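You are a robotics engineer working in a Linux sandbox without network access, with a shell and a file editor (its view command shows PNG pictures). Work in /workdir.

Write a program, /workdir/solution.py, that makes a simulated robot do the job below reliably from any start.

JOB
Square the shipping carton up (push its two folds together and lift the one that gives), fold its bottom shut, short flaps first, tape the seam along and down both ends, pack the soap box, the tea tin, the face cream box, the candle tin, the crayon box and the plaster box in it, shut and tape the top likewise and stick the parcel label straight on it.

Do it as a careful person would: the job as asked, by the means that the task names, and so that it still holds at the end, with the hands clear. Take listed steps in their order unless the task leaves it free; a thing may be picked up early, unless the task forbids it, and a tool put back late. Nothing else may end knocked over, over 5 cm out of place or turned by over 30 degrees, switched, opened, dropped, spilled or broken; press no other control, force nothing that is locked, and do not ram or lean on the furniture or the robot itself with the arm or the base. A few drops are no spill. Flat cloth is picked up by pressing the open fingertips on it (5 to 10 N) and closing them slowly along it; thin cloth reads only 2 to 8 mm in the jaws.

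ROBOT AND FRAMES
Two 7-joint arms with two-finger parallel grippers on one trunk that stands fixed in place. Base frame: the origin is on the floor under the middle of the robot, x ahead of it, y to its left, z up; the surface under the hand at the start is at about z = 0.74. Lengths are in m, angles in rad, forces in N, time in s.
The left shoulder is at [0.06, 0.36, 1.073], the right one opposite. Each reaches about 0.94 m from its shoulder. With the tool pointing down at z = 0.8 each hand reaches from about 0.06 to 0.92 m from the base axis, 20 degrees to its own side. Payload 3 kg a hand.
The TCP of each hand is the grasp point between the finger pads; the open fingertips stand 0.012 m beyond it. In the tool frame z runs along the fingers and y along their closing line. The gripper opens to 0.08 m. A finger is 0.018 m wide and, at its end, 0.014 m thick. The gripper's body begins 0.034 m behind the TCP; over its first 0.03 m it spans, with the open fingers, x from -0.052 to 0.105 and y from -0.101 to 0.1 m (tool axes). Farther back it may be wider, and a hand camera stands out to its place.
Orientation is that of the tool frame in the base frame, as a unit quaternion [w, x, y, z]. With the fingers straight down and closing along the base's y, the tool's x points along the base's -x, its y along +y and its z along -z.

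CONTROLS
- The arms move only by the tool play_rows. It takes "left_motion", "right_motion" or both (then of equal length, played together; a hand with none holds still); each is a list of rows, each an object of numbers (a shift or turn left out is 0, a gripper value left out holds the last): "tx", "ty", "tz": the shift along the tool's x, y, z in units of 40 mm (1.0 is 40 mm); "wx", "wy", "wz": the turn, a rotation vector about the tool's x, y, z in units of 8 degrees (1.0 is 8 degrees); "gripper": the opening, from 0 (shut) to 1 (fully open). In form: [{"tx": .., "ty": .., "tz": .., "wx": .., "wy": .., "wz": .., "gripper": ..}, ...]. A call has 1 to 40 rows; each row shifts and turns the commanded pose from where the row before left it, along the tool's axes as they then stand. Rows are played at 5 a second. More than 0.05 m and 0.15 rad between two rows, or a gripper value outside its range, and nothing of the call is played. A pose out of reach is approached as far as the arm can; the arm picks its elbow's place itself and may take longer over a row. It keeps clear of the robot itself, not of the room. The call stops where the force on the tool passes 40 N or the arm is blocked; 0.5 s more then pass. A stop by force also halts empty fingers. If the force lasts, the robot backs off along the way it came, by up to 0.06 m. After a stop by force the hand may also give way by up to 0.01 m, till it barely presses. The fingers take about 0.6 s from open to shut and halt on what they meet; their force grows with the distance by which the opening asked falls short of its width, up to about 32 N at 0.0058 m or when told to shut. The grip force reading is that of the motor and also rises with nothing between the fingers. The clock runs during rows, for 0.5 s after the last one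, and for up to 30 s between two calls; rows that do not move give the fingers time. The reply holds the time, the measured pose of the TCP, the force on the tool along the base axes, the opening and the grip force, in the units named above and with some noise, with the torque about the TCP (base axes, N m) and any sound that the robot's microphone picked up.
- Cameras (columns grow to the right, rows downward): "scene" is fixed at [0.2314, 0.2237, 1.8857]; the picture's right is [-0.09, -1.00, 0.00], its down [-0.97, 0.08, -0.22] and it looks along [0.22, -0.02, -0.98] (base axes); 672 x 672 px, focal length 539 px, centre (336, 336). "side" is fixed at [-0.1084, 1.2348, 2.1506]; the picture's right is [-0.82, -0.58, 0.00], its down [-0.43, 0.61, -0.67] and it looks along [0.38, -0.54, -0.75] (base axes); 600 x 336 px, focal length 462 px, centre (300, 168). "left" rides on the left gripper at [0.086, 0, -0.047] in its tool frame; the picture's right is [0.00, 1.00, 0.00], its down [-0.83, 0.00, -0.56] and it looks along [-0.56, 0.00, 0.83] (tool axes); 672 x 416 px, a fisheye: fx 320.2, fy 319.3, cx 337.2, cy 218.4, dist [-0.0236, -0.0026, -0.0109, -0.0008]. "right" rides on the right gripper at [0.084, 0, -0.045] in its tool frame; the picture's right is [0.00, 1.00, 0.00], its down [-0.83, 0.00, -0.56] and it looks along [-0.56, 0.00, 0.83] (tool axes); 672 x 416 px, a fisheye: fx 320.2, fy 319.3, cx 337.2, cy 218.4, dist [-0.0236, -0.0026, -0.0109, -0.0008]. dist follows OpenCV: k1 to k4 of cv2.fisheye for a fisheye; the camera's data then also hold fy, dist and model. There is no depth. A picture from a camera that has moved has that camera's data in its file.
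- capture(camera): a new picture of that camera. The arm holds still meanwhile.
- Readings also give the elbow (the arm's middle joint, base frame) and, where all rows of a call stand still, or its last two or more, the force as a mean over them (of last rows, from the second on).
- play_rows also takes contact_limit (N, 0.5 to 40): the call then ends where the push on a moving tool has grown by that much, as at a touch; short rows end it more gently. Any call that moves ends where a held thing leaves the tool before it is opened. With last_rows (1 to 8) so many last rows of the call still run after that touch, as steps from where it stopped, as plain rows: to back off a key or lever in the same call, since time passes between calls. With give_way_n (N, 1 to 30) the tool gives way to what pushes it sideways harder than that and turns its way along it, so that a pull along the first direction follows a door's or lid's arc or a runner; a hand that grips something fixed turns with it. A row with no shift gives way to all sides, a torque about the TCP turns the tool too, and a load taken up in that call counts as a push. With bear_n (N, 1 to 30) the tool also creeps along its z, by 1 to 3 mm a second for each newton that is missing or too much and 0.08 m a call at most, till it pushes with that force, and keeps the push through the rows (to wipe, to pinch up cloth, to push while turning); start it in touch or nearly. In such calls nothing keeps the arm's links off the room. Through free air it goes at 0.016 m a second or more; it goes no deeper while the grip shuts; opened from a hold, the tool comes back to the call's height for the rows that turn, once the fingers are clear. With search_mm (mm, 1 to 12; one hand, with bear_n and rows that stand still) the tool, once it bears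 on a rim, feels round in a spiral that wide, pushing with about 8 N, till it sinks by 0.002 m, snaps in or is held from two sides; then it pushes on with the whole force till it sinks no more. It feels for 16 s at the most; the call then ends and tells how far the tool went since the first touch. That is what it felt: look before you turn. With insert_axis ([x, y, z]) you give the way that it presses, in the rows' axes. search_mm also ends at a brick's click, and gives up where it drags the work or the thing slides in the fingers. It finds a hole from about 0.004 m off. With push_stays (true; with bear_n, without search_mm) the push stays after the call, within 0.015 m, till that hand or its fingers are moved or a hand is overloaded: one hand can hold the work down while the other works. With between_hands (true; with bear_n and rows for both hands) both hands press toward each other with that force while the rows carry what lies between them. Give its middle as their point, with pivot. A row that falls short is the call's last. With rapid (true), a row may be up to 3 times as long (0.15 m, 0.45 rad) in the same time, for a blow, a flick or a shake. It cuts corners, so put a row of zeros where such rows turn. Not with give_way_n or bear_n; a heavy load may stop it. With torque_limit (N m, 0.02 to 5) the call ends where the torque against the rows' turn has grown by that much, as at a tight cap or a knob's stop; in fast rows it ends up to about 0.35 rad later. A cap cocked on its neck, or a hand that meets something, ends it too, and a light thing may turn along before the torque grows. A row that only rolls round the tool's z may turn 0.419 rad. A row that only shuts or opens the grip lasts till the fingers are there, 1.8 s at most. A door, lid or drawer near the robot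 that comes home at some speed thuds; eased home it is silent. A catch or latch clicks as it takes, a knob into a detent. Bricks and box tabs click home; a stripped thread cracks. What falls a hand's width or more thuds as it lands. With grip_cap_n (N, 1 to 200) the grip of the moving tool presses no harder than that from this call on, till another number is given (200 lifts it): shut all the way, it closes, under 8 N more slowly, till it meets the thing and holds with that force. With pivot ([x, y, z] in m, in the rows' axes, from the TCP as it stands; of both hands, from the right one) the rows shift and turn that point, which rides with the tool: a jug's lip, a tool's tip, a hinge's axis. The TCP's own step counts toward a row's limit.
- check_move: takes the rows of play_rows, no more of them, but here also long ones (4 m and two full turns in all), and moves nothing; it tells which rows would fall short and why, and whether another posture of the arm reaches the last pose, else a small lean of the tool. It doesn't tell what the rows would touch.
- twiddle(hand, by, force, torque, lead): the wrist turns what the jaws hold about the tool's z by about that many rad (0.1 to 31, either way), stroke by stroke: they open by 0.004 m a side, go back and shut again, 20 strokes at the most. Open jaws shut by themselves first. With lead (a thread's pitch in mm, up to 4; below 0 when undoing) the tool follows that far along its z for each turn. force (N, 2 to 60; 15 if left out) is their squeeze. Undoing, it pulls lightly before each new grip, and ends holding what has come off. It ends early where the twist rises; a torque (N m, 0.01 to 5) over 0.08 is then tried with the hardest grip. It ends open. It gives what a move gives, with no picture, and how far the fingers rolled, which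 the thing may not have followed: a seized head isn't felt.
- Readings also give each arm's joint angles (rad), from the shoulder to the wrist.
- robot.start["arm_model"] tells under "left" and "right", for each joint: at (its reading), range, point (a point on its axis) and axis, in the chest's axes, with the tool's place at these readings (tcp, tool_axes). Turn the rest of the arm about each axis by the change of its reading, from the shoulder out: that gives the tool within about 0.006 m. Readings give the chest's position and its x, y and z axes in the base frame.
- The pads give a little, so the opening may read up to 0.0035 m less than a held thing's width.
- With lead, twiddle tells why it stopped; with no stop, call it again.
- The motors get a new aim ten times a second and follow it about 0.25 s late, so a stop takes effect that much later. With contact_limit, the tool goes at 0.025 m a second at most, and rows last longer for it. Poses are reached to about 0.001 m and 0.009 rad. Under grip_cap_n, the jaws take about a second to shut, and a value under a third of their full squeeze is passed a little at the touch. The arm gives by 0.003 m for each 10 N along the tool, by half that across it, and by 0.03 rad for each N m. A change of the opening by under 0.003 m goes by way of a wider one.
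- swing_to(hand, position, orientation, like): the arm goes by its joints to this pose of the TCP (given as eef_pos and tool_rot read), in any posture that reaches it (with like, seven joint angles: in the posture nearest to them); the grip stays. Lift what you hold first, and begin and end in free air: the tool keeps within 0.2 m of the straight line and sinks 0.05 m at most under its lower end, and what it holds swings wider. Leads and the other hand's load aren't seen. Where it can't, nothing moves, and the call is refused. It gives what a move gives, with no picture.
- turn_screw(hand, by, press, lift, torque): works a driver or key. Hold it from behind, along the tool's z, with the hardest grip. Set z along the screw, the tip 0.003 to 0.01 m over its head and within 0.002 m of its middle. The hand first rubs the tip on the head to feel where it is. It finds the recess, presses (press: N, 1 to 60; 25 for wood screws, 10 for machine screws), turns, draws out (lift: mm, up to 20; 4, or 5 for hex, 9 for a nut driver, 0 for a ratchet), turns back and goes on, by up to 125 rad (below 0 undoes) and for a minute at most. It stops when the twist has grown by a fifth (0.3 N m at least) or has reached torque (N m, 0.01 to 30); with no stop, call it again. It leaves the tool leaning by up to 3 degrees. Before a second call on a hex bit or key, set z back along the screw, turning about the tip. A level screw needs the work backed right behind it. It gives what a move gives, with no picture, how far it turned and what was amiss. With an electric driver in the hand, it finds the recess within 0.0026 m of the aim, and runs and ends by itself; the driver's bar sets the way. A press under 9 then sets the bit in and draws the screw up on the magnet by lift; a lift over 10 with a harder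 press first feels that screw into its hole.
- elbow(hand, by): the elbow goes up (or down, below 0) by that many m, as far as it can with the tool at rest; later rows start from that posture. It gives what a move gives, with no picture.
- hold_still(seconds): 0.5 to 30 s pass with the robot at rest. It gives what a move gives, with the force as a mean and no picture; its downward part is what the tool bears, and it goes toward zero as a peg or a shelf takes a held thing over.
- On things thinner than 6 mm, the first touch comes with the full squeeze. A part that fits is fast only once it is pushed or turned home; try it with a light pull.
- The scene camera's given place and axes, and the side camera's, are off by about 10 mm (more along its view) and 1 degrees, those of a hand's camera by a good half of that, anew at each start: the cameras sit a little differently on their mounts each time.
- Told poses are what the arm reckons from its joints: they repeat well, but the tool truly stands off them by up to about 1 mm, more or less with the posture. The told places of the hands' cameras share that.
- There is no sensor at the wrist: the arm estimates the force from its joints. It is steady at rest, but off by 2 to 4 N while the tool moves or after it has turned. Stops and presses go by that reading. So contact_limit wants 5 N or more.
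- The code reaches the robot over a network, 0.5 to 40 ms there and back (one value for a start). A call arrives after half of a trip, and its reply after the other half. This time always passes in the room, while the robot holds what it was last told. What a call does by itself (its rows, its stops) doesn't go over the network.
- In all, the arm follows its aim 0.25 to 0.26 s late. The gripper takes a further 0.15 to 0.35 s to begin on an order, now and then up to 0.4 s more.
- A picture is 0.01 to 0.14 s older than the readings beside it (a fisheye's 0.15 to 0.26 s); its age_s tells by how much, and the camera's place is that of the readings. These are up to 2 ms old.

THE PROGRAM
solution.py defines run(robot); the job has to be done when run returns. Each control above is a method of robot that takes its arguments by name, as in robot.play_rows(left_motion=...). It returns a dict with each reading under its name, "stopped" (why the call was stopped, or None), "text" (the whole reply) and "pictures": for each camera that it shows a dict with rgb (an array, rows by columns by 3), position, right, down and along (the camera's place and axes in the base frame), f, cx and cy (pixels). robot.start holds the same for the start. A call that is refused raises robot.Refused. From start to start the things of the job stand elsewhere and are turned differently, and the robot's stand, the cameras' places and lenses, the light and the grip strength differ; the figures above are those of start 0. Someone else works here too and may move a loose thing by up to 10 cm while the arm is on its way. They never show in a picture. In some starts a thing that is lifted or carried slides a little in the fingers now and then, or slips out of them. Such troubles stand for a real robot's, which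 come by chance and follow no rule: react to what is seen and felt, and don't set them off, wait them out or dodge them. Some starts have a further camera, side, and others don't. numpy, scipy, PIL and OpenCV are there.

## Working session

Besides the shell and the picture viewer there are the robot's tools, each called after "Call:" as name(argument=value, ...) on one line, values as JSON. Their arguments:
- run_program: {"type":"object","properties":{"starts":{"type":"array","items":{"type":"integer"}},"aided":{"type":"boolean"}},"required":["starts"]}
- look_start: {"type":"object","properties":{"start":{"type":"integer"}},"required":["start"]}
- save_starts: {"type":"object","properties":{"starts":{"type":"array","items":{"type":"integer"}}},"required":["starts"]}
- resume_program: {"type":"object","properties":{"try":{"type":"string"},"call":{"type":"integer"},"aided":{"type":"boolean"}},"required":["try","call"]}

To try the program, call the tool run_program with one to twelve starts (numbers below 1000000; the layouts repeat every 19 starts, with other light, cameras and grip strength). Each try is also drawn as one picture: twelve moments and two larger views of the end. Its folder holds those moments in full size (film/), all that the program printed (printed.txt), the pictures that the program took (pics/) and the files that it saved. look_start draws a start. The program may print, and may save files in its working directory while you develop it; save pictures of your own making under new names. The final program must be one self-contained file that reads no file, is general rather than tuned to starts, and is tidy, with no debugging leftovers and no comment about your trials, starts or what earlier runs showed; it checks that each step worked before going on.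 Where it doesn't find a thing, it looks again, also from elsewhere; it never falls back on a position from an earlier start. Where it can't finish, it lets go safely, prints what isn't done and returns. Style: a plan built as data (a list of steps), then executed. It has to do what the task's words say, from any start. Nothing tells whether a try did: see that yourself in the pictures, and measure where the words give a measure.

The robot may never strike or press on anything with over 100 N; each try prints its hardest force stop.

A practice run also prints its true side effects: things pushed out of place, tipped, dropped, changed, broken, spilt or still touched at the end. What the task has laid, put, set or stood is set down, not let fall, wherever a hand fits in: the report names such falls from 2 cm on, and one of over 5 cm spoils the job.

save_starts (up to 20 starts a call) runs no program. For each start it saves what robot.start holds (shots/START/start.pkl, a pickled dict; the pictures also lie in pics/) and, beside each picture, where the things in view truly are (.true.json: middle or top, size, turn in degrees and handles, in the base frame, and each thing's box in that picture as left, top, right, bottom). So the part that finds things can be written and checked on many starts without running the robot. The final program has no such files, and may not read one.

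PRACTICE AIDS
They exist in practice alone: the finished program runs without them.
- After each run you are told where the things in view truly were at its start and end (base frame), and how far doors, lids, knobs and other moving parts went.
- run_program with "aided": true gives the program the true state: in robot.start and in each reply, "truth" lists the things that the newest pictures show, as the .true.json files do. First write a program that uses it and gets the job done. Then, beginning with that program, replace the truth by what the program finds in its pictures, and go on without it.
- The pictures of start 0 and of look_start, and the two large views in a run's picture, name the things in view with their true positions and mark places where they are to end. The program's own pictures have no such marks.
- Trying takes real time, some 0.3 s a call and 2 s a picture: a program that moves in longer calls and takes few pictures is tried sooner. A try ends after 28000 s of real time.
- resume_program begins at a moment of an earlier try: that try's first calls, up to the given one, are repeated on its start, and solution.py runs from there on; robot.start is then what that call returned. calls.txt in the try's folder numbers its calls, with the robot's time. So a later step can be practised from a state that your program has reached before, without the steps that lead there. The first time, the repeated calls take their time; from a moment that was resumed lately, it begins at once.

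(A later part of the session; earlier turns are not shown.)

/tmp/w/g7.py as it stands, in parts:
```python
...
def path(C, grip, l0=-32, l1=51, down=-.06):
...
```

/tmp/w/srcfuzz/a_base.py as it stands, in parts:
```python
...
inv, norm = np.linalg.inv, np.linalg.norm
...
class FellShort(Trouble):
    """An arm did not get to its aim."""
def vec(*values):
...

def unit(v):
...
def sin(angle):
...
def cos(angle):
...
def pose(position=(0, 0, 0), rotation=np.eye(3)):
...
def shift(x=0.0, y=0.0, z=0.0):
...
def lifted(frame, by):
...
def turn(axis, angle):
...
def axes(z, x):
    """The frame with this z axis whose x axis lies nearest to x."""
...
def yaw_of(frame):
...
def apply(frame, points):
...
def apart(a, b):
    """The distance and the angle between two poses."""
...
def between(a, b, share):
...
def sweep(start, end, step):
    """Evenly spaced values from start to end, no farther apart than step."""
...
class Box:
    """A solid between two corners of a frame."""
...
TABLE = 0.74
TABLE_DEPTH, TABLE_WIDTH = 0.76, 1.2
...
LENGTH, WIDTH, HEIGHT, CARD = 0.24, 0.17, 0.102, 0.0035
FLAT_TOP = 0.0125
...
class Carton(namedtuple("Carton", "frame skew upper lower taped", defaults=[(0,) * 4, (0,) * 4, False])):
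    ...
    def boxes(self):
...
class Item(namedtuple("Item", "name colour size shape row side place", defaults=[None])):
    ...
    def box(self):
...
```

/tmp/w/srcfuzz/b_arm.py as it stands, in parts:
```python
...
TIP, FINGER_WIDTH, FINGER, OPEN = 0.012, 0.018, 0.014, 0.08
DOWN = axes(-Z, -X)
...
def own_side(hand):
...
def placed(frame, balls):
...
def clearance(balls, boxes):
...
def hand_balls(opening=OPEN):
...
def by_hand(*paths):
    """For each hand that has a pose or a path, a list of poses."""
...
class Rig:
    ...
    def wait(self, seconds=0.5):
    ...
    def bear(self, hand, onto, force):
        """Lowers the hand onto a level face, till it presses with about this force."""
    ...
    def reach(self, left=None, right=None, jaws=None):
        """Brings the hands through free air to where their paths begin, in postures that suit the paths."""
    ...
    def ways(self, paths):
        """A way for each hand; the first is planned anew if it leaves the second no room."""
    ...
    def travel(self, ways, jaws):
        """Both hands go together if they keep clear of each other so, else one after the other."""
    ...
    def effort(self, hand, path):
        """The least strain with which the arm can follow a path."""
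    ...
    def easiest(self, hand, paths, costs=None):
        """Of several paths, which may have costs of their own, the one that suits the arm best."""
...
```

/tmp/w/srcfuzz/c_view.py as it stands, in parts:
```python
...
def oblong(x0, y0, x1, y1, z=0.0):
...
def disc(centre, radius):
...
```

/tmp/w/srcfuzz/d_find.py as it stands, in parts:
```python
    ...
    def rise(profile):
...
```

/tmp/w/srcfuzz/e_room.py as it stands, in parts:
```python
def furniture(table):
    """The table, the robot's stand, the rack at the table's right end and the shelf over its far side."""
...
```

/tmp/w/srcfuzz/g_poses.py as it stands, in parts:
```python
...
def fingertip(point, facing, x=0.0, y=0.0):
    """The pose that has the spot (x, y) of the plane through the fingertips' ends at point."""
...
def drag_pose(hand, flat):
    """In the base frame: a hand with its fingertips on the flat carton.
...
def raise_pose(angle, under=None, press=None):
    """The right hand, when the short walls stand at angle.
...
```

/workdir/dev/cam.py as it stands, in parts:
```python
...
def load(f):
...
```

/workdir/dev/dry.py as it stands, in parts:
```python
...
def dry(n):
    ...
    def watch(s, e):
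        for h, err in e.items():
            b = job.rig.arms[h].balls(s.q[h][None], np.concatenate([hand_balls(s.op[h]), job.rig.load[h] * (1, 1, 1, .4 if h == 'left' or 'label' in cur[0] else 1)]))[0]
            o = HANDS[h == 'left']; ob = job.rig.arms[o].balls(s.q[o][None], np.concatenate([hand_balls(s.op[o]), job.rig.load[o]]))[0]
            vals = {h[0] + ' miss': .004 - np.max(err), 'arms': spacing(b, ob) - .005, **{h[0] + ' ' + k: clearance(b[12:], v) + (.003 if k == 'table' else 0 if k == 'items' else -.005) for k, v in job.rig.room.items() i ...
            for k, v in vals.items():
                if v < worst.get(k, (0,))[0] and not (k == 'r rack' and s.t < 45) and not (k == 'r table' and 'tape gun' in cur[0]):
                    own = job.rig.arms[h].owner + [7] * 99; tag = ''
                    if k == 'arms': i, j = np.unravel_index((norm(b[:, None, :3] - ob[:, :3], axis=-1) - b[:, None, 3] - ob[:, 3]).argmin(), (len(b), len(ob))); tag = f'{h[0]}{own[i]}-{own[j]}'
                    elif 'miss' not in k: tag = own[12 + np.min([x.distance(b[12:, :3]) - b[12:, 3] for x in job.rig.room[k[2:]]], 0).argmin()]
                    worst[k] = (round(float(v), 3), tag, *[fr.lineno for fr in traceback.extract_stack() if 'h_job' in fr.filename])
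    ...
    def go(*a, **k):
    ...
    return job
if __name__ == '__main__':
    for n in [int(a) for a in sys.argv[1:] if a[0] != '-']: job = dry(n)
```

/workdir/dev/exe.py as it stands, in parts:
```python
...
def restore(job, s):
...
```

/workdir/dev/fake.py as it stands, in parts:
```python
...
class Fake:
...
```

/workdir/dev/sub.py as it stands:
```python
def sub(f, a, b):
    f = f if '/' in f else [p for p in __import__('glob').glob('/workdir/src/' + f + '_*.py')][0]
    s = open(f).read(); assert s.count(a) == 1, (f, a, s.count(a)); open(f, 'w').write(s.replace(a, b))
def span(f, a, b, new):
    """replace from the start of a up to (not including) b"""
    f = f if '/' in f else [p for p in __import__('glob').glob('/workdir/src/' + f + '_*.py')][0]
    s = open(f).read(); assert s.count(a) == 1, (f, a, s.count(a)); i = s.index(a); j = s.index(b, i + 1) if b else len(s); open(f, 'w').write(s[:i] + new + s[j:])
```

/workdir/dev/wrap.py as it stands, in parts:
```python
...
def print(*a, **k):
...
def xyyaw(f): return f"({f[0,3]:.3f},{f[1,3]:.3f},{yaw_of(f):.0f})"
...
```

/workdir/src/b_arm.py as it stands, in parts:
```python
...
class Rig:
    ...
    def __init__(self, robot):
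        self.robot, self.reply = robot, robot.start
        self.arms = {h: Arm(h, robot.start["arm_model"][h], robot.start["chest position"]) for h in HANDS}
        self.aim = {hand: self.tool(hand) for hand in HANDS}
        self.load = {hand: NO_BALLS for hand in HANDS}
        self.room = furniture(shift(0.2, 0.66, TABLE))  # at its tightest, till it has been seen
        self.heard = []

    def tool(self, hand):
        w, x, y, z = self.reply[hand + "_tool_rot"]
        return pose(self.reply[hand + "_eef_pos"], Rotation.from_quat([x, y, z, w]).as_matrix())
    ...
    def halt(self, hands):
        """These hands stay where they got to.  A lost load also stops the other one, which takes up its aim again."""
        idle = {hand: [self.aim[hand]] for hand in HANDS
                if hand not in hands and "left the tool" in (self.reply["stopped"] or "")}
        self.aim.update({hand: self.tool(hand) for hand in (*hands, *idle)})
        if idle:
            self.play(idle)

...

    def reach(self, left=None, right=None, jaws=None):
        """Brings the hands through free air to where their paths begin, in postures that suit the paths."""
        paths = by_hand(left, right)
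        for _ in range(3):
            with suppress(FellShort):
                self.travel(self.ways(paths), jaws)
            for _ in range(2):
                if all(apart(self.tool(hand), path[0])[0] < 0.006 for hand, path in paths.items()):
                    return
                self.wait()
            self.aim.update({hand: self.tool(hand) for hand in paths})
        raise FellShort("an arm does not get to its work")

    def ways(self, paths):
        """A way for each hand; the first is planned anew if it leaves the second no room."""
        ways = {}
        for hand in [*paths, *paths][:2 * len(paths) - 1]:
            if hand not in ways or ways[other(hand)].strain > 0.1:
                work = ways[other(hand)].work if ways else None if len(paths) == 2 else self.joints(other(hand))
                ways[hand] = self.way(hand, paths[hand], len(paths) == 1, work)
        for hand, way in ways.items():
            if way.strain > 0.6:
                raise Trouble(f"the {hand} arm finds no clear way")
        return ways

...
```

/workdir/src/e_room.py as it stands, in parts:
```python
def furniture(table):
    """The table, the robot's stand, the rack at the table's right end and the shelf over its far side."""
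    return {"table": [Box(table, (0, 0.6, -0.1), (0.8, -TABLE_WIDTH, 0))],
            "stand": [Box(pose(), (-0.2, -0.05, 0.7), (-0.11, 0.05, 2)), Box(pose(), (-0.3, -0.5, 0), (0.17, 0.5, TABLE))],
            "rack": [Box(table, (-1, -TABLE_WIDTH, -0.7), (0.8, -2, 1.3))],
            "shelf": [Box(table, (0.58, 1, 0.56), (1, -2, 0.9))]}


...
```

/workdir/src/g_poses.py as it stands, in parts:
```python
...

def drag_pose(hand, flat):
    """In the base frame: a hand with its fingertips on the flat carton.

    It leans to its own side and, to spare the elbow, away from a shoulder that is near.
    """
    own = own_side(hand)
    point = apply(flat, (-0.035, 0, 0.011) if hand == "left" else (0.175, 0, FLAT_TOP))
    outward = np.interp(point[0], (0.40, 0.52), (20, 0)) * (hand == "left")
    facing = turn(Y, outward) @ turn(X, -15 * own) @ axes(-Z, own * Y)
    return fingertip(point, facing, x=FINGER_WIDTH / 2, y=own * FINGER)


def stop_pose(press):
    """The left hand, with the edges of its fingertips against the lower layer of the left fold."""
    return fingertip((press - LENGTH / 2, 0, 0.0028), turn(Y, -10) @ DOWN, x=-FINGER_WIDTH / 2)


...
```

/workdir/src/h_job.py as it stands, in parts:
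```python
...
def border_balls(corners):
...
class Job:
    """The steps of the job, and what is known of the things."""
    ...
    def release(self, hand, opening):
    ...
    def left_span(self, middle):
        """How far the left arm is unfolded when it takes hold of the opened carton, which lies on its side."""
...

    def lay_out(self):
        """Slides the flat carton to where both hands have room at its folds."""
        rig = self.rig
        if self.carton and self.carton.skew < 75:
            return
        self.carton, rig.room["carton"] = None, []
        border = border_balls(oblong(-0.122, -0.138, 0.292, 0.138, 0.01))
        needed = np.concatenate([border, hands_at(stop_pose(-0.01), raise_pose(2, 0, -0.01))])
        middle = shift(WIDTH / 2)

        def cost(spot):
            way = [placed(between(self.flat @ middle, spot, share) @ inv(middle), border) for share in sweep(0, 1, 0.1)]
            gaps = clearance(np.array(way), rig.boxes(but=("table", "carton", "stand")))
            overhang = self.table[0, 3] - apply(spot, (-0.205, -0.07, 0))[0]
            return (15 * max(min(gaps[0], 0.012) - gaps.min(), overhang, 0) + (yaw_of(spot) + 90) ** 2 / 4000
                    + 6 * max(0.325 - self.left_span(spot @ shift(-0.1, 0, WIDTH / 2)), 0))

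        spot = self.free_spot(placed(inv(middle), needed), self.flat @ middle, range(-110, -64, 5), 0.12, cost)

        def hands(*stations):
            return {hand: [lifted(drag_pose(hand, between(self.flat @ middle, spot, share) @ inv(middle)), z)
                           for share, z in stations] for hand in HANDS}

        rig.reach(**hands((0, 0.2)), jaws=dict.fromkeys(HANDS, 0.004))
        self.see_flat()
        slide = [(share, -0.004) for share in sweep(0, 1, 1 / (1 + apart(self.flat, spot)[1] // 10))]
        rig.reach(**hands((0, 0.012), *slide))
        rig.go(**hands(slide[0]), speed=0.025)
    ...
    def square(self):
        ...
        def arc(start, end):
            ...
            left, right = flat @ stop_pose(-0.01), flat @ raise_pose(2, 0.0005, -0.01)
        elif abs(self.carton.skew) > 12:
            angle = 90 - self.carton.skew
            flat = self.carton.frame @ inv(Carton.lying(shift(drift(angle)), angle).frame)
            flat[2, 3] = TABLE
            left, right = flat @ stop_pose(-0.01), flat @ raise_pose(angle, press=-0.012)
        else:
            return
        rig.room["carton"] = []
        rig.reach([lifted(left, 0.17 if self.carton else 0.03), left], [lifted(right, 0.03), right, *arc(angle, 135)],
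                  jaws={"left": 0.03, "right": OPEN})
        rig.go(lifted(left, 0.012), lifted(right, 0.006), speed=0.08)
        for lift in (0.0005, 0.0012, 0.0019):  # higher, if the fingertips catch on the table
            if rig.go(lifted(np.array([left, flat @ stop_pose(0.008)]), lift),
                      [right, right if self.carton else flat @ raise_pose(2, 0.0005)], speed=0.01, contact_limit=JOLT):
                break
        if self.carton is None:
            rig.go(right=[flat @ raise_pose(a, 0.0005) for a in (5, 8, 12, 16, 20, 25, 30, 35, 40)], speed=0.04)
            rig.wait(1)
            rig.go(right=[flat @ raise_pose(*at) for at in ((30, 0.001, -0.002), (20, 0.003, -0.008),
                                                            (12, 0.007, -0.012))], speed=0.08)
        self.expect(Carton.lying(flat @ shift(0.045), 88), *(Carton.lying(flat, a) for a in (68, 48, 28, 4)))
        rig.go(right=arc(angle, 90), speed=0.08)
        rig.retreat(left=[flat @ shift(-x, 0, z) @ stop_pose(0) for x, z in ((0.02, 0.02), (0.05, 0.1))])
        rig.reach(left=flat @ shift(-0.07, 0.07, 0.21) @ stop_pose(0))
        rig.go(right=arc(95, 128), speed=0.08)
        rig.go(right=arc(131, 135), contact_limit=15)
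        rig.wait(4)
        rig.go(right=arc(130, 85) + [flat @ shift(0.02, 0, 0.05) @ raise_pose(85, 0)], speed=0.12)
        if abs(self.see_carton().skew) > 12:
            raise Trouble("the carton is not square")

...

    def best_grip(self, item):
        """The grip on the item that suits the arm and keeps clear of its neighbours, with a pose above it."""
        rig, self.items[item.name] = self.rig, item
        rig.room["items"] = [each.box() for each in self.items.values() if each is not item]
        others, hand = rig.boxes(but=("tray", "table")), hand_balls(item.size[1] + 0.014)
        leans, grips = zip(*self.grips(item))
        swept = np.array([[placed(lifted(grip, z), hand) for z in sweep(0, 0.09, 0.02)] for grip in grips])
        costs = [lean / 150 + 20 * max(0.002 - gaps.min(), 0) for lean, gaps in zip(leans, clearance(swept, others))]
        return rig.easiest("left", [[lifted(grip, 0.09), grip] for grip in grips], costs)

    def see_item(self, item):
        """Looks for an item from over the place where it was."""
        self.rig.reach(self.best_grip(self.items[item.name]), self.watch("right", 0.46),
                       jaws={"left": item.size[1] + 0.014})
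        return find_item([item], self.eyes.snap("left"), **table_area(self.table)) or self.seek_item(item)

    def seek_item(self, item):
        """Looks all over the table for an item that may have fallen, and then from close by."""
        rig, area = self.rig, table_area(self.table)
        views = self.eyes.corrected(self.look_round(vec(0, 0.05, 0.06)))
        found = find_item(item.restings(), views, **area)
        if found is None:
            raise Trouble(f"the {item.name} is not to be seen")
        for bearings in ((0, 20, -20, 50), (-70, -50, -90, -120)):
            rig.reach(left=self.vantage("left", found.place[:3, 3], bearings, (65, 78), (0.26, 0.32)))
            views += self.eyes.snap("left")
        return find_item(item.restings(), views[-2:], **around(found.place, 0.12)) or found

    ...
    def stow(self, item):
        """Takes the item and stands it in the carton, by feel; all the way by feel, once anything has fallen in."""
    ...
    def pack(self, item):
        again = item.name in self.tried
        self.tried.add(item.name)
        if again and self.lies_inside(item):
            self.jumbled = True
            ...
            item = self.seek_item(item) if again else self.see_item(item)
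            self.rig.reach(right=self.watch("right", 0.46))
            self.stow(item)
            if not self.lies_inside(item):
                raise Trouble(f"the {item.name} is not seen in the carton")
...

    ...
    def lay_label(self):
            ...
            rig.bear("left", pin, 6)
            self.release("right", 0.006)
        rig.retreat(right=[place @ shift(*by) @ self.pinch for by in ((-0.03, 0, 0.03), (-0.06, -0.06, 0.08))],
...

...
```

View /workdir/pics/m.png

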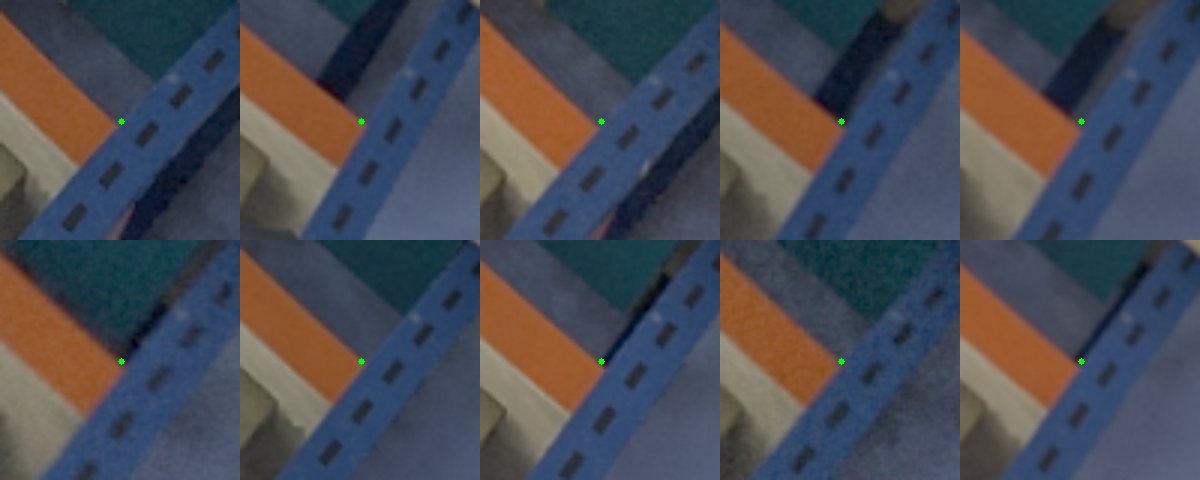

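```bash
cd /workdir; cat > /tmp/e.py <<'E'
exec(open('/workdir/dev/sub.py').read())
sub('e','"rack": [Box(table, (-1, -TABLE_WIDTH, -0.7), (0.8, -2, 1.3))],','"rack": [Box(table, (-1, -TABLE_WIDTH - 0.028, -0.7), (0.155, -2, 1.3))],')
sub('b','furniture(shift(0.2, 0.66, TABLE))','furniture(shift(0.2, 0.69, TABLE))')
sub('b','''        self.heard = []

''','''        self.heard = []
        self.jolted = set()  # hands whose aim is unsure, since they were stopped under a push

''')
sub('b','''        self.aim.update({hand: self.tool(hand) for hand in (*hands, *idle)})
''','''        self.aim.update({hand: self.tool(hand) for hand in (*hands, *idle)})
        self.jolted.update(hands)
''')
span('b','    def reach(self','    def ways(self','''    def reach(self, left=None, right=None, jaws=None):
        """Brings the hands through free air to where their paths begin, in postures that suit the paths."""
        paths = by_hand(left, right)
        unsure = {hand for hand in self.jolted & set(paths) if not len(self.load[hand])}
        self.jolted -= unsure

        def off():
            return [hand for hand, path in paths.items()
                    if apart(self.tool(hand), path[0])[0] > (0.002 if hand in unsure else 0.006)]

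        for _ in range(3):
            with suppress(FellShort):
                self.travel(self.ways(paths), jaws)
            for _ in range(2):
                if off():
                    self.wait()
            if not off():
                return
            self.aim.update({hand: self.tool(hand) for hand in off()})
            unsure.clear()
        raise FellShort("an arm does not get to its work")

''')
sub('h','self.release("right", 0.006)','self.release("right", 0.016)')
span('g','def drag_pose','def stop_pose','''def drag_pose(hand, flat, slant):
    """In the base frame: a hand with its fingertips on the flat carton, on a line that slants to its length.

    It leans to its own side; the left one also away from a shoulder that is near, to spare the
    elbow, and the right one away from the left.
    """
    own, row = own_side(hand), flat @ shift(0.07) @ turn(Z, slant)
    point = apply(row, (-0.105, 0, 0.011) if hand == "left" else (0.105, 0, FLAT_TOP))
    outward = np.interp(point[0], (0.40, 0.52), (20, 0)) if hand == "left" else 22 * max(row[0, 0], 0)
    facing = turn(Y, outward) @ turn(X, -(15 + 10 * row[0, 0] ** 2) * own) @ axes(-Z, own * Y)
    return fingertip(point, facing, x=FINGER_WIDTH / 2, y=own * FINGER)


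''')
sub('h','''        def hands(*stations):
            return {hand: [lifted(drag_pose(hand, between(self.flat @ middle, spot, share) @ inv(middle)), z)
''','''        slant = np.clip((-90 - yaw_of(self.flat)) / 3, -22, 22)

        def hands(*stations):
            return {hand: [lifted(drag_pose(hand, between(self.flat @ middle, spot, share) @ inv(middle), slant), z)
''')
sub('h','''range(-110, -64, 5), 0.12, cost)

        slant''','''range(-110, -64, 5), 0.12, cost)
        slant''')
span('h','    def best_grip','    def see_item','''    def finger_room(self, item):
        """For each way to take the item, how far the hand keeps from the other things."""
        hand = hand_balls(item.size[1] + 0.014)
        swept = [[placed(lifted(grip, z), hand) for z in sweep(0, 0.09, 0.02)] for _, grip in self.grips(item)]
        return clearance(np.array(swept), self.rig.boxes(but=("tray", "table"))).min(-1)

    def best_grip(self, item):
        """The grip on the item that suits the arm and keeps clear of its neighbours, with a pose above it."""
        rig, self.items[item.name] = self.rig, item
        rig.room["items"] = [each.box() for each in self.items.values() if each is not item]
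        leans, grips = zip(*self.grips(item))
        costs = [lean / 150 + 20 * max(0.002 - gap, 0) for lean, gap in zip(leans, self.finger_room(item))]
        return rig.easiest("left", [[lifted(grip, 0.09), grip] for grip in grips], costs)

    def free_item(self, item):
        """Draws the item away from things that leave the fingers no room, by pressing on its top."""
        rig, (length, width, height) = self.rig, item.size
        others, top = rig.boxes(but=("tray", "table")), apply(item.place, height * Z)
        foot = disc(0.01 * Z, width / 2) if item.shape == "tin" else oblong(-length, -width, length, width, 0.02) / 2
        rim = placed(self.tray, border_balls(oblong(-0.156, -0.091, 0.156, 0.091, 0.01)))

        def cost(by):
            way = [item._replace(place=pose(by * share) @ item.place) for share in sweep(0, 1, 0.2)]
            gaps = np.array([(clearance(placed(each.place, border_balls(foot)), others), clearance(rim, [each.box()]))
                             for each in way])
            return (norm(by) + 40 * np.maximum(np.minimum(gaps[0], 0.003) - gaps.min(0), 0).sum()
                    + 20 * max(0.006 - self.finger_room(way[-1]).max(), 0)
                    + 20 * max(self.table[0, 3] + 0.05 - top[0] - by[0], 0))

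        by = min((distance * vec(cos(angle), sin(angle), 0)
                  for distance in (0.015, 0.03, 0.05) for angle in range(0, 360, 15)), key=cost)
        tools = [fingertip(top - 0.008 * unit(by), turn(Z, yaw) @ DOWN) for yaw in range(0, 360, 30)]
        over, tool, _ = rig.easiest("left", [[lifted(tool, 0.05), tool, pose(by) @ tool] for tool in tools])
        rig.reach(left=[over, tool], jaws={"left": 0})
        rig.bear("left", tool, 6)
        rig.go(left=pose(by) @ rig.aim["left"], contact_limit=14)
        rig.rise("left")

''')
sub('h','''            self.rig.reach(right=self.watch("right", 0.46))
            self.stow(item)
''','''            self.rig.reach(right=self.watch("right", 0.46))
            self.stow(self.freed(item, 0.002 if again else -0.003))
''')
sub('h','''    def seek_item(self, item):''','''    def freed(self, item, room):
        """The item, once the fingers have this much room beside it."""
        for _ in range(2):
            self.best_grip(item)
            if self.finger_room(item).max() < room:
                self.free_item(item)
                item = self.see_item(item)
        return item

    def seek_item(self, item):''')
E
python3 /tmp/e.py; sed -i "s/ and not (k == 'r rack' and s.t < 45)//" dev/dry.py; sed -n 96,118p src/c_view.py; grep -n "def find_item" -B32 -A28 src/d_find.py; dev/sum 070_start55 | cut -c1-220 | head -30
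```

```text
def sample(image, pixels):
    grid = np.float32(pixels if pixels.ndim == 3 else pixels[None])
    return cv2.remap(image, grid, None, cv2.INTER_LINEAR).reshape(pixels.shape[:-1] + image.shape[2:])


def oblong(x0, y0, x1, y1, z=0.0):
    return np.array([(x0, y0, z), (x1, y0, z), (x1, y1, z), (x0, y1, z)], float)


def disc(centre, radius):
    return centre + radius * np.array([(cos(a), sin(a), 0) for a in range(0, 360, 10)])


def line(a, b, step=0.005):
    """A straight edge, cut into short pieces."""
    points = np.linspace(a, b, math.ceil(norm(np.subtract(a, b)) / step - 1e-6) + 1)
    return np.stack([points[:-1], points[1:]], 1)


def outline(corners, step=0.005):
    return np.concatenate([line(a, b, step) for a, b in zip(corners, np.roll(corners, -1, 0))])


211-    points = apply(carton.frame, [(x, y, z) for y in (-0.006, 0.006, -0.065, -0.055, 0.055, 0.065)])
212-    warmths = [sample(cv2.blur(view.light, (3, 3)), view.pixels(points)) @ (2, -1, -1) for view in views
213-               if view.sees(points).all() and unit(view.eye - points[0]) @ carton.frame[:3, :3] @ outward > 0.1]
214-    return max((min(warmth[:2]) - np.median(warmth[2:]) for warmth in warmths), default=np.nan)
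215-
216-
217-def untaped(views, carton):
218-    """The names of the parts of the upper seam that are seen to be bare."""
219-    end = LENGTH / 2 + CARD
220-    parts = {"seam": [(x, CARD / 2, Z) for x in sweep(-0.11, 0.11, 0.02)],
221-             "near end": [(-end, z, -X) for z in sweep(-0.01, -0.026, 0.004)],
222-             "far end": [(end, z, X) for z in sweep(-0.01, -0.026, 0.004)]}
223-    return [name for name, spots in parts.items()
224-            if sum(tape_contrast(views, carton, *spot) < 0.15 for spot in spots) > 1]
225-
226-
227-def item_edges(item):
228-    a, b, height = vec(*item.size) * (0.5, 0.5, 1)
229-    if item.shape == "lying tin":
230-        return np.concatenate([outline(apply(turn(X, 90), disc(vec(0, a, z), a))) for z in (-b, b)])
231-    foot = disc(vec(0, 0, 0), a) if item.shape == "tin" else oblong(-a, -b, a, b)
232-    uprights = [line(corner, corner + height * Z) for corner in foot if item.shape == "box"]
233-    return np.concatenate([outline(foot), outline(foot + height * Z), *uprights])
234-
235-
236-def fit_item(item, views, place, reach=0.01):
237-    half = vec(*item.size) / 2
238-    core = half * {"box": 1, "tin": (0.8, 0.8, 1), "lying tin": (0.8, 1, 0.8)}[item.shape]
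239-    place, quality = fit_frame(views, place, item_edges(item), [Box(shift(z=half[2]), -core, core)], reach, 10)
240-    return item._replace(place=place), quality
241-
242-
243:def find_item(restings, views, **area):
244-    """The item in its place: on the patch of its colour, and on the side, that its edges fit best."""
245-    fits = [(None, 0.4)]
246-    for item in restings:
247-        length, width, height = item.size
248-        top = TopView(views, TRAY_FLOOR + height / 2, cell=0.002, **area)
249-        mask = cv2.morphologyEx(np.uint8(top.colour(item.colour) > 0.5), cv2.MORPH_CLOSE, np.ones((3, 3)))
250-        for contour in cv2.findContours(mask, cv2.RETR_EXTERNAL, cv2.CHAIN_APPROX_SIMPLE)[0]:
251-            hull = cv2.moments(cv2.convexHull(contour))
252-            if 0.45 * length * width < hull["m00"] * top.cell ** 2 < 3.5 * math.prod(sorted(item.size)[1:]):
253-                x, y = area["low"] + vec(hull["m10"], hull["m01"]) / hull["m00"] * top.cell
254-                fits += [fit_item(item, views, level(x, y, TRAY_FLOOR, yaw)) for yaw in range(0, item.turns().step, 18)]
255-    return max(fits, key=quality_of)[0]
256-
257-
258-def share_inside(item, views, carton):
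259-    """How much of the item's colour shows inside the carton, as a share of the item's top."""
260-    top = TopView(views, FLOOR + item.size[2], cell=0.002, **around(carton.frame, 0.16))
261-    inside = (np.abs(apply(inv(carton.frame), top.points)[..., :2]) < (LENGTH / 2, WIDTH / 2)).all(-1)
262-    return top.colour(item.colour)[inside].sum() * top.cell ** 2 / (item.size[0] * item.size[1])
--- 070_start55
0: LABEL (.674,-.432,5) err [-1. 0.] 0
3: #43 play2 t=72.0 R(.600,.134,.885) F(-1,2,1) o79.9 | C=599,97,742,-89,0 STOP stopped in row 2 (right hand): the force on the tool changed by as much as was asked; the commanded pose now l
12: #125 play3 t=231.8 R(.600,-.253,.812) F(-0,1,-2) o.0 | bluet@r=-1,-55,43,4,43 STOP stopped in row 2 (right hand): the held thing left the tool; the commanded pose is now the measured one
13: TAPE [] 0000034434444444 999999999999 9888888777850000
H I .00 .00 .00 .00 .00 F 19q.41 2q.71 1q.71 2q.72 2q.71 2q.72
```

```bash
cd /workdir; cat runs/070_start55/printed.txt | cut -c1-200 | tail -12; dev/lg 070_start55 18 18 | cut -c1-200 | head -24; cat dev/load.py; cat dev/res; cat dev/wrap.py | head -60; (time dev/dryall 18 11 14 1 2 3) 2>&1
```

```text
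trouble 18 #202 pack:2323>stow:2279 the soap box is not between the fingers
trouble 18 #242 pack:2323>stow:2279 the soap box is not between the fingers
trouble 18 #289 pack:2323>stow:2279 the soap box is not between the fingers
trouble 18 #329 pack:2323>stow:2279 the soap box is not between the fingers
trouble 18 #372 pack:2323>stow:2279 the soap box is not between the fingers
trouble 18 #412 pack:2323>stow:2279 the soap box is not between the fingers
flaws [] left 21
--- 070_start55
== 18 pack the soap box (call 194,cpu 54,12:04)
 #195 play11 t=343.6 L(.609,.449,.854) F(-0,0,-0) o61.8 R(.445,-.169,1.125) F(-4,-2,-0) o80.1 | 
ITEM soap (.600,.445,35) err [-3. 1. 0.] -1
 #198 play1 t=345.7 R(.445,-.169,1.125) F(-4,-2,0) o80.1 | 
 #199 play1 t=347.2 L(.607,.450,.809) F(-1,-2,-1) o61.8 | soapb=631,432,758,35,0 
 #200 play1 t=349.1 L(.607,.451,.785) F(1,0,1) o62.0 | STOP stopped in row 1 (left hand): the force on the tool changed by as much as was asked; the commanded pose now li
FINGERS 19 q.41
TROUBLE pack:2323>stow:2279
Trouble in the step 'pack the soap box': the soap box is not between the fingers
 #204 play13 t=353.3 L(.607,.450,.985) F(1,1,-2) o61.8 R(.445,-.169,1.125) F(-2,-0,1) o80.1 | 
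 #205 play11 t=356.1 L(.480,.168,1.053) F(1,1,1) o61.8 R(.481,-.108,1.054) F(-1,-1,0) o80.1 | 
CARTON (.562,.032,-8) sk -0 [-50 -50 -48 -46] moved [2. 0.] err [-1. 1.] 0 0 3
== 18 pack the soap box (call 208,cpu 59,12:04)
 #209 play5 t=362.5 L(.556,.004,.938) F(1,1,-1) o61.8 R(.445,-.167,1.126) F(-2,-1,1) o80.1 | 
INSIDE .00
 #212 play12 t=366.6 L(.420,.500,1.181) F(3,-2,1) o61.8 R(.419,-.071,1.180) F(1,1,-1) o80.1 | 
 #216 play5 t=370.2 L(.500,.550,1.141) F(4,-0,3) o61.8 R(.517,.100,1.141) F(-0,2,-3) o80.1 | 
 #220 play8 t=373.4 L(.501,.670,1.141) F(2,0,1) o61.8 R(.498,-.051,1.161) F(2,-0,-4) o80.1 | 
 #224 play11 t=378.2 L(.500,.370,1.160) F(2,-2,2) o61.8 R(.519,-.230,1.120) F(1,3,-3) o80.1 | 
 #228 play10 t=381.9 L(.519,.250,1.160) F(2,-0,1) o61.8 R(.449,-.150,1.161) F(-0,2,0) o80.1 | 
ITEM soap (.631,.433,34) (.075,.048,.028) err [-0. 1. 0.] -1
 #232 play7 t=389.6 L(.604,.434,.932) F(3,-0,1) o61.8 | folded=770,770,771,-89,0 
 #235 play9 t=393.1 L(.622,.458,.932) F(2,-1,0) o61.8 | folded=773,774,750,-91,0 
import glob, pickle, sys, time
for f in sorted(glob.glob('/workdir/src/*.py')) + ['/workdir/dev/wrap.py']:
    exec(compile(open(f).read(), f, 'exec'))
print = builtins.print
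FOUND = {s: dict(zip('table tray leaflet gun label flat'.split(), f)) if not isinstance(f, dict) else f for s, f in pickle.load(open('/workdir/dev/found.pkl', 'rb')).items()}
START = pickle.load(open('/workdir/shots/0/start.pkl', 'rb'))
#!/bin/bash
# res "run:first:last run:first:last ..." [extra parts] -> solution.py for resume_program
cd /workdir; spec=$1; shift
python3 - <<P
import pickle, zlib, base64, glob
all = []
for s in "$spec".split():
    d, k, last = s.split(':'); d = d.replace('_', '_start') if 'start' not in d else d
    e = pickle.load(open(f'runs/{d}/states.pkl', 'rb'))[int(k)]; all.append((*e, int(last))); print(d, 'call', e[1])
open('/tmp/resume.py', 'w').write(f"RESUME = {base64.b64encode(zlib.compress(pickle.dumps(all)))!r}\n")
P
./build dev/wrap.py dev/aid.py dev/exe.py /tmp/resume.py "$@"


# ============================================================ dev only
import builtins, pickle, time, traceback, base64, zlib
np.set_printoptions(suppress=True, linewidth=200, precision=4)
def print(*a, **k):
    with open('log.txt', 'a') as f: builtins.print(*a, file=f, **k)
def xyyaw(f): return f"({f[0,3]:.3f},{f[1,3]:.3f},{yaw_of(f):.0f})"
class Spy:
    """logs every call"""
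    def __init__(self, robot, n=0):
        self._r, self.start, self.Refused = robot, robot.start, robot.Refused
        self.truth = {e['name']: e for e in robot.start.get('truth') or []}; self.last = robot.start; self.n = n; self.shots = 0; self.was = {}; self.known = {}
    def state(self, r):
        T = {n.replace('shipping carton', 'C'): e for n, e in self.truth.items()}; new = {}
        for n, e in sorted(T.items()):
            if 'now' in e and n not in ('C back wall', 'C right wall'): new[''.join(w[0] for w in n.split()[1:])] = (vec(e['now']), 1.5)
        if 'C' in T: new['C'] = (vec(*vec(*T['C']['centre']) * 1000, T['C']['yaw'], T['C']['tilt']), 1.5)
        for n, e in T.items():
            if n[0] != 'C' and 'centre' in e:
                p = vec(*e.get('handles', [e['centre']])[0]); held = False
                for h in HANDS:
                    w, x, y, z = r[h + '_tool_rot']; R = Rotation.from_quat([x, y, z, w]).inv(); d = R.apply(p - r[h + '_eef_pos'])
                    if norm(d) < .075 and r[h + '_gripper_force'] > 12: new[n[:6] + '@' + h[0]] = (np.r_[d * 1000, R.apply(vec(*e['centre']) - r[h + '_eef_pos'])[1:] * 1000 if 'gun' in n else []], 2.5); held = True
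                if not held: new[n[:6]] = (vec(*p * 1000, e['yaw'], e['tilt']), 2.5)
        out = []
        for k, (v, tol) in new.items():
            if k not in self.was and '@' not in k and k != 'C': self.was[k] = v
            elif k not in self.was or np.abs(self.was[k] - v).max() > tol: self.was[k] = v; out.append(k.replace(' ', '') + '=' + ','.join(f'{x:.0f}' for x in v))
        return ' '.join(out)
    def __getattr__(self, name):
        def call(**kw):
            r = getattr(self._r, name)(**kw); self.n += 1
            if r.get('truth'): self.truth = {e['name']: e for e in r['truth']}
            self.known.update(self.truth)
            if name == 'capture': self.shots += 1; return r
            self.last = r
            hs = [h for h in HANDS if h + '_motion' in kw or kw.get('hand') == h] or HANDS
            rows = max([len(v) for k, v in kw.items() if k.endswith('_motion')] or [0])
            f = lambda v, n: ','.join(f'{x:.{n}f}' for x in v)
            print(f"  #{self.n} {name[:4]}{rows or ''} t={r['t']:.1f}", *[f"{h[0].upper()}({f(r[h + '_eef_pos'], 3)}) F({f(r[h + '_force'], 0)}) o{r[h + '_opening'] * 1000:.1f}{' M%.1f' % r[h + '_torque'][1] if .02 < r[h + '_opening'] < .029 else ''}" for h in hs], '|', self.state(r),
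                  *[l for l in r['text'].split('\n') if l.startswith('heard')], ('STOP ' + r['stopped'][:110]) if r['stopped'] else '')
            return r
        return call
def room_from(table, tray, leaflet, gun, label):
    return {"table": [Box(table, (0, 0.6, -0.1), (0.8, -TABLE_WIDTH, 0))], **furniture(table), "tray": tray_boxes(tray), "leaflet": leaflet_boxes(leaflet), "gun": gun_boxes(gun), "feeder": feeder_boxes(label)}
18 total t=605 swings=14 calls=389 edge 0.25 work (0.384,0.139,13)
14 2 make room round the flat carton t=12 swings=0 cpu=1.1 {'r rack': (-0.019, 3, 250)}  (0.563,0.246,-100)
14 total t=613 swings=18 calls=401 edge 0.35 work (0.470,0.112,4)
2 total t=590 swings=12 calls=386 edge 0.4 work (0.534,0.024,-5)
11 2 make room round the flat carton t=13 swings=0 cpu=1.0 {'r rack': (-0.011, 3, 250)}  (0.532,0.282,-90)
11 34 take the label t=24 swings=1 cpu=0.5 {'r rack': (-0.011, 3, 901)}  (0.478,0.104,3)
11 35 hold it straight over the carton t=7 swings=0 cpu=0.1 {'r rack': (-0.003, 3, 915, 906)}  (0.478,0.104,3)
11 total t=609 swings=14 calls=391 edge 0.35 work (0.478,0.104,3)
1 total t=641 swings=24 calls=416 edge 0.25 work (0.375,0.145,14)
3 total t=594 swings=10 calls=403 edge 0.45 work (0.564,0.034,-8)

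real	2m18.349s
user	4m17.971s
sys	0m1.811s
```

```bash
cd /workdir; (F=0 L=3 python3 dev/dry.py -w -v 14 & F=34 L=35 python3 dev/dry.py -w -v 11 > /tmp/o11; wait; cat /tmp/o11) | cut -c1-220; cat dev/fake.py; python3 -c "
import pickle; s=pickle.load(open('/workdir/shots/0/start.pkl','rb')); print(s['arm_model']['right']['range'])"
```

```text
14 0 find the things t=13 swings=0 cpu=0.1   (0.533,0.258,-90)
14 1 make room for taping t=0 swings=0 cpu=0.0   (0.533,0.258,-90)
    way right [250] strain 0.06  [ 0.57 -0.31 -0.24  2.29  0.13  1.32 -0.25] [ 0.8   0.32 -0.06  1.97  0.33  0.7  -1.06]
14 2 make room round the flat carton t=12 swings=0 cpu=1.0 {'r rack': (-0.019, 3, 250)}  (0.563,0.246,-100)
    way right [280] strain 0.40  [ 1.19  0.11 -0.45  2.21  0.24  0.71  0.74] [ 0.96  0.54 -0.28  2.16  0.68  0.4   0.28]
    way left [280] strain 0.05 SWING [-0.22  0.07  0.2   2.26  0.21  0.87 -1.9 ] [-0.89  0.68  0.74  2.21 -0.57  0.54 -1.48]
    way left [300, 115] strain 0.03 SWING [-1.04  0.55  0.98  1.89 -0.34  1.   -1.67] [-0.05 -0.55  0.    2.67  0.38  0.9  -1.32]
14 3 square the carton up t=44 swings=2 cpu=4.4   (0.504,0.208,-100)
14 total t=69 swings=2 calls=39 edge 0.35 work (0.470,0.112,4)
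    way right [890] strain 0.05 SWING [ 0.07 -0.42  0.98  2.62  0.59  0.49 -0.25] [ 0.46  0.11 -0.28  2.22  0.04  0.81  0.94]
11 34 take the label t=24 swings=1 cpu=0.4 {'r rack': (-0.011, 3, 901)}  (0.478,0.104,3)
    way right [915, 906] strain 0.08  [ 0.37 -0.2  -0.15  2.69 -1.57  0.32 -2.78] [ 0.71  0.05  0.19  2.34 -1.16  0.56 -2.9 ]
11 35 hold it straight over the carton t=7 swings=0 cpu=0.1 {'r rack': (-0.003, 3, 915, 906)}  (0.478,0.104,3)
11 total t=32 swings=1 calls=17 edge 0.35 work (0.478,0.104,3)
"""kinematic stand-in for the robot"""
import sys; sys.path.insert(0, '/workdir/dev')
import kin, numpy as np, pickle
from scipy.spatial.transform import Rotation as Rot
class Fake:
    class Refused(Exception): pass
    def __init__(s, n, watch=None):
        s.start = pickle.load(open(f'/workdir/shots/{n}/start.pkl', 'rb')); s.t = 0; s.watch = watch; s.swings = 0; s.calls = 0
        s.start['truth'] = list(pickle.load(open('/workdir/dev/layouts.pkl', 'rb'))[n].values())
        s.q = {h: np.array(s.start[h + '_joint angles']) for h in ('left', 'right')}; s.op = {h: .08 for h in s.q}; s.aim = {}
        for h in s.q:
            w, x, y, z = s.start[h + '_tool_rot']; s.aim[h] = kin.pose(s.start[h + '_eef_pos'], Rot.from_quat([x, y, z, w]).as_matrix())
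            s.q[h] = kin.ik(h, s.q[h], s.aim[h])[0]
    def reply(s):
        r = dict(t=s.t, stopped=None, text='heard: rip, snap'); s.calls += 1
        for h, q in s.q.items():
            T = kin.frames(h, q)[7]; x, y, z, w = Rot.from_matrix(T[:3, :3]).as_quat()
            r.update({h + '_eef_pos': T[:3, 3].tolist(), h + '_tool_rot': [w, x, y, z], h + '_force': [0, 0, 0], h + '_torque': [0, 0, 0], h + '_opening': s.op[h], h + '_joint angles': q.tolist()})
        return r
    def play_rows(s, left_motion=None, right_motion=None, **kw):
        M = {h: m for h, m in (('left', left_motion), ('right', right_motion)) if m is not None}
        assert len({len(m) for m in M.values()}) == 1 and all(1 <= len(m) <= 40 for m in M.values())
        for k in range(len(list(M.values())[0])):
            e = {}
            for h, m in M.items():
                v = np.array([m[k].get(n, 0) for n in 'tx ty tz wx wy wz'.split()]); p, w = v[:3] * .04, np.radians(v[3:] * 8)
                assert kw.get('rapid') or np.linalg.norm(p) <= .05 and np.linalg.norm(w) <= .15, (p, w)
                s.aim[h] = s.aim[h] @ kin.pose(p, Rot.from_rotvec(w).as_matrix())
                if 'gripper' in m[k]: assert 0 <= m[k]['gripper'] <= 1; s.op[h] = m[k]['gripper'] * .08
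                s.q[h], e[h] = kin.ik(h, s.q[h], s.aim[h])
            s.t += .2
            if s.watch: s.watch(s, e)
        s.t += .55
        return s.reply()
    def hold_still(s, seconds): s.t += seconds; return s.reply()
    def capture(s, camera): return dict(pictures={camera: s.start['pictures'].get(camera)})
    def swing_to(s, hand, position, orientation, like=None):
        w, x, y, z = orientation; s.aim[hand] = kin.pose(position, Rot.from_quat([x, y, z, w]).as_matrix())
        q = kin.ik(hand, like, s.aim[hand])[0]; s.swings += 1
        for s.q[hand] in np.linspace(s.q[hand], q, 15):
            if s.watch: s.watch(s, {hand: 0})
        s.t += 4
        return s.reply()
[[-2.86234, 2.86234], [-1.72788, 1.72788], [-2.86234, 2.86234], [0.10472, 3.03687], [-2.86234, 2.86234], [-0.57596, 3.12414], [-3.64774, 2.07694]]
```

```bash
cd /workdir; time L=13 dev/dryall 101 104 108 110 112 117 122 132 56 75 94 113
```

```text
101 2 make room round the flat carton t=17 swings=1 cpu=1.4 {'r rack': (-0.036, 3, 250)}  (0.450,0.247,-90)
101 total t=213 swings=7 calls=119 edge 0.3 work (0.418,0.152,10)
108 2 make room round the flat carton t=18 swings=1 cpu=1.4 {'r rack': (-0.017, 3, 250)}  (0.450,0.335,-90)
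108 total t=226 swings=10 calls=128 edge 0.25 work (0.375,0.145,14)
112 NUDGE [0.086 0.185 0.05 ] (0.702,-0.023,-3)
112 NUDGE [0.038 0.185 0.05 ] (0.711,-0.017,-6)
112 1 make room for taping t=39 swings=0 cpu=0.7 {'l leaflet': (-0.053, 7, 211)}  (0.376,0.050,-69)
112 10 start the tape on the bottom's far end t=15 swings=0 cpu=5.7 {'r leaflet': (-0.011, 7, 650)}  (0.434,0.103,7)
112 total t=238 swings=4 calls=138 edge 0.25 work (0.434,0.103,7)
122 2 make room round the flat carton t=11 swings=0 cpu=1.0 {'r rack': (-0.004, 3, 250)}  (0.627,0.261,-95)
122 3 square the carton up t=0 swings=0 cpu=4.8  TROUBLE the right arm finds no clear way @[280] (0.627,0.261,-95)
122 total t=25 swings=0 calls=18 edge 0.45 work (0.520,0.084,-2)
56 total t=214 swings=7 calls=117 edge 0.3 work (0.445,0.132,7)
94 total t=219 swings=6 calls=118 edge 0.25 work (0.375,0.144,14)
104 2 make room round the flat carton t=11 swings=0 cpu=1.1 {'r rack': (-0.01, 3, 250)}  (0.563,0.337,-85)
104 3 square the carton up t=0 swings=0 cpu=4.5  TROUBLE the right arm finds no clear way @[280] (0.563,0.337,-85)
104 total t=24 swings=0 calls=18 edge 0.4 work (0.513,0.093,-1)
110 2 make room round the flat carton t=12 swings=0 cpu=1.0 {'r rack': (-0.004, 3, 250)}  (0.577,0.303,-95)
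110 3 square the carton up t=0 swings=0 cpu=4.3  TROUBLE the right arm finds no clear way @[280] (0.577,0.303,-95)
110 total t=25 swings=0 calls=18 edge 0.35 work (0.452,0.107,6)
117 2 make room round the flat carton t=18 swings=1 cpu=1.2 {'r rack': (-0.023, 3, 250)}  (0.508,0.275,-75)
117 3 square the carton up t=38 swings=1 cpu=4.7 {'l tray': (-0.02, 7, 284)}  (0.471,0.216,-75)
117 10 start the tape on the bottom's far end t=0 swings=0 cpu=7.4  TROUBLE the right arm finds no clear way @[647] (0.375,0.145,14)
117 total t=158 swings=5 calls=92 edge 0.25 work (0.375,0.145,14)
132 2 make room round the flat carton t=0 swings=0 cpu=1.0  TROUBLE the right arm finds no clear way @[250] (0.568,0.156,-4)
132 total t=15 swings=0 calls=10 edge 0.45 work (0.564,0.034,-8)
75 2 make room round the flat carton t=0 swings=0 cpu=1.0  TROUBLE the right arm finds no clear way @[250] (0.520,0.217,-4)
75 total t=15 swings=0 calls=10 edge 0.4 work (0.532,0.050,-4)
113 total t=209 swings=6 calls=115 edge 0.3 work (0.418,0.152,10)
real	2m46.812s
user	3m48.192s
sys	0m1.775s
```

```bash
cd /workdir; cat > /tmp/e.py <<'E'
exec(open('/workdir/dev/sub.py').read())
span('g','def drag_pose','def stop_pose','''def drag_pose(hand, flat, slant):
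    """In the base frame: a hand with its fingertips on the flat carton, on a line that slants to its length.

    It leans to its own side, the more so if the other hand is ahead of it or behind it; the left
    one also leans away from a shoulder that is near, and the right one toward one that is far.
    """
    own, row = own_side(hand), flat @ shift(0.07) @ turn(Z, slant)
    point = apply(row, (-0.105, 0, 0.011) if hand == "left" else (0.105, 0, FLAT_TOP))
    outward = np.interp(point[0], (0.40, 0.52, 0.62, 0.74), (20, 0, 0, 0) if hand == "left" else (0, 0, 0, -15))
    facing = turn(Y, outward) @ turn(X, -(15 + 10 * row[0, 0] ** 2) * own) @ axes(-Z, own * Y)
    return fingertip(point, facing, x=FINGER_WIDTH / 2, y=own * FINGER)


''')
E
python3 /tmp/e.py; L=3 dev/dryall 18 56 75 94 113 132; cat > /tmp/t.py <<'E'
import sys; sys.argv=['x']
exec(open('/workdir/dev/dry.py').read().split("if __name__")[0])
for n in (104,110,122,14,11,2,3,1,18):
    r=Fake(n%19); job=Job(r); s,(r.q,r.op,r.aim)=pickle.load(open(f'/tmp/w/s{n}_3','rb')); restore(job,s); job.rig.wait(); rig=job.rig; f=job.flat
    path=[f@raise_pose(a) for a in sweep(12,135,5)]
    print(n,xyyaw(f),[round(rig.arms['right'].span(path[k]),3) for k in (0,15,-1)],round(rig.effort('right',path),2))
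E
python3 /tmp/t.py
```

```text
18 total t=80 swings=3 calls=41 edge 0.25 work (0.384,0.139,13)
75 total t=68 swings=1 calls=36 edge 0.4 work (0.532,0.050,-4)
113 total t=67 swings=0 calls=35 edge 0.3 work (0.418,0.152,10)
56 total t=77 swings=3 calls=39 edge 0.3 work (0.445,0.132,7)
94 total t=76 swings=2 calls=39 edge 0.25 work (0.375,0.144,14)
132 total t=63 swings=0 calls=33 edge 0.45 work (0.564,0.034,-8)
104 (0.563,0.337,-85) [np.float64(0.68), np.float64(0.756), np.float64(0.835)] 1.45
110 (0.577,0.303,-95) [np.float64(0.634), np.float64(0.724), np.float64(0.814)] 0.33
122 (0.627,0.261,-95) [np.float64(0.65), np.float64(0.732), np.float64(0.816)] 0.37
14 (0.563,0.246,-100) [np.float64(0.571), np.float64(0.666), np.float64(0.76)] 0.0
11 (0.532,0.282,-90) [np.float64(0.603), np.float64(0.686), np.float64(0.771)] 0.0
2 (0.597,0.015,-95) [np.float64(0.529), np.float64(0.574), np.float64(0.635)] 0.0
3 (0.553,0.051,-80) [np.float64(0.565), np.float64(0.586), np.float64(0.627)] 0.0
1 (0.465,0.213,-100) [np.float64(0.475), np.float64(0.574), np.float64(0.673)] 0.0
18 (0.465,0.239,-100) [np.float64(0.492), np.float64(0.594), np.float64(0.694)] 0.0
```

```bash
cd /workdir; cat > /tmp/e.py <<'E'
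exec(open('/workdir/dev/sub.py').read())
sub('h','''    def lay_out(self):''','''    def widest_angle(self, flat):
        """To what angle, up to the creases' limit, the right arm can push the short walls over."""
        return np.interp(self.rig.arms["right"].span(flat @ raise_pose(135)), (0.79, 0.83), (135, 115))

    def lay_out(self):''')
sub('h','''                    + 6 * max(0.325 - self.left_span(spot @ shift(-0.1, 0, WIDTH / 2)), 0))''','''                    + 6 * max(0.325 - self.left_span(spot @ shift(-0.1, 0, WIDTH / 2)), 0)
                    - self.widest_angle(spot @ inv(middle)) / 50)''')
sub('h','''        rig.room["carton"] = []
        rig.reach([lifted(left, 0.17 if self.carton else 0.03), left], [lifted(right, 0.03), right, *arc(angle, 135)],''','''        rig.room["carton"], last = [], self.widest_angle(flat)
        rig.reach([lifted(left, 0.17 if self.carton else 0.03), left], [lifted(right, 0.03), right, *arc(angle, last)],''')
sub('h','''        rig.go(right=arc(95, 128), speed=0.08)
        rig.go(right=arc(131, 135), contact_limit=15)
        rig.wait(4)
        rig.go(right=arc(130, 85) +''','''        rig.go(right=arc(95, last - 7), speed=0.08)
        rig.go(right=arc(last - 4, last), contact_limit=15)
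        rig.wait(4)
        rig.go(right=arc(last - 5, 85) +''')
E
python3 /tmp/e.py; L=5 dev/dryall 104 110 122 11; F=10 L=10 python3 dev/dry.py -w 117 | cut -c1-200
```

```text
104 2 make room round the flat carton t=12 swings=0 cpu=1.1 {'r rack': (-0.01, 3, 255)}  (0.523,0.307,-85)
104 total t=98 swings=3 calls=58 edge 0.4 work (0.513,0.093,-1)
122 2 make room round the flat carton t=12 swings=0 cpu=1.0 {'r rack': (-0.004, 3, 255)}  (0.563,0.271,-85)
122 3 square the carton up t=38 swings=1 cpu=5.1 {'l tray': (-0.009, 7, 289)}  (0.516,0.219,-85)
122 total t=98 swings=3 calls=58 edge 0.45 work (0.520,0.084,-2)
110 2 make room round the flat carton t=12 swings=0 cpu=1.1 {'r rack': (-0.004, 3, 255)}  (0.513,0.313,-85)
110 total t=104 swings=4 calls=61 edge 0.35 work (0.452,0.107,6)
11 2 make room round the flat carton t=13 swings=0 cpu=1.1 {'r rack': (-0.011, 3, 255)}  (0.532,0.282,-90)
11 total t=106 swings=4 calls=59 edge 0.35 work (0.478,0.104,3)
    way right [652] strain 0.73 SWING [-0.36  0.02  0.93  2.71 -0.03  0.42  0.4 ] [-0.11  0.28  0.68  1.77  0.86  1.15  1.6 ]
117 10 start the tape on the bottom's far end t=0 swings=0 cpu=7.5  TROUBLE the right arm finds no clear way @[652] (0.375,0.145,14)
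117 total t=0 swings=0 calls=1 edge 0.25 work (0.375,0.145,14)
```

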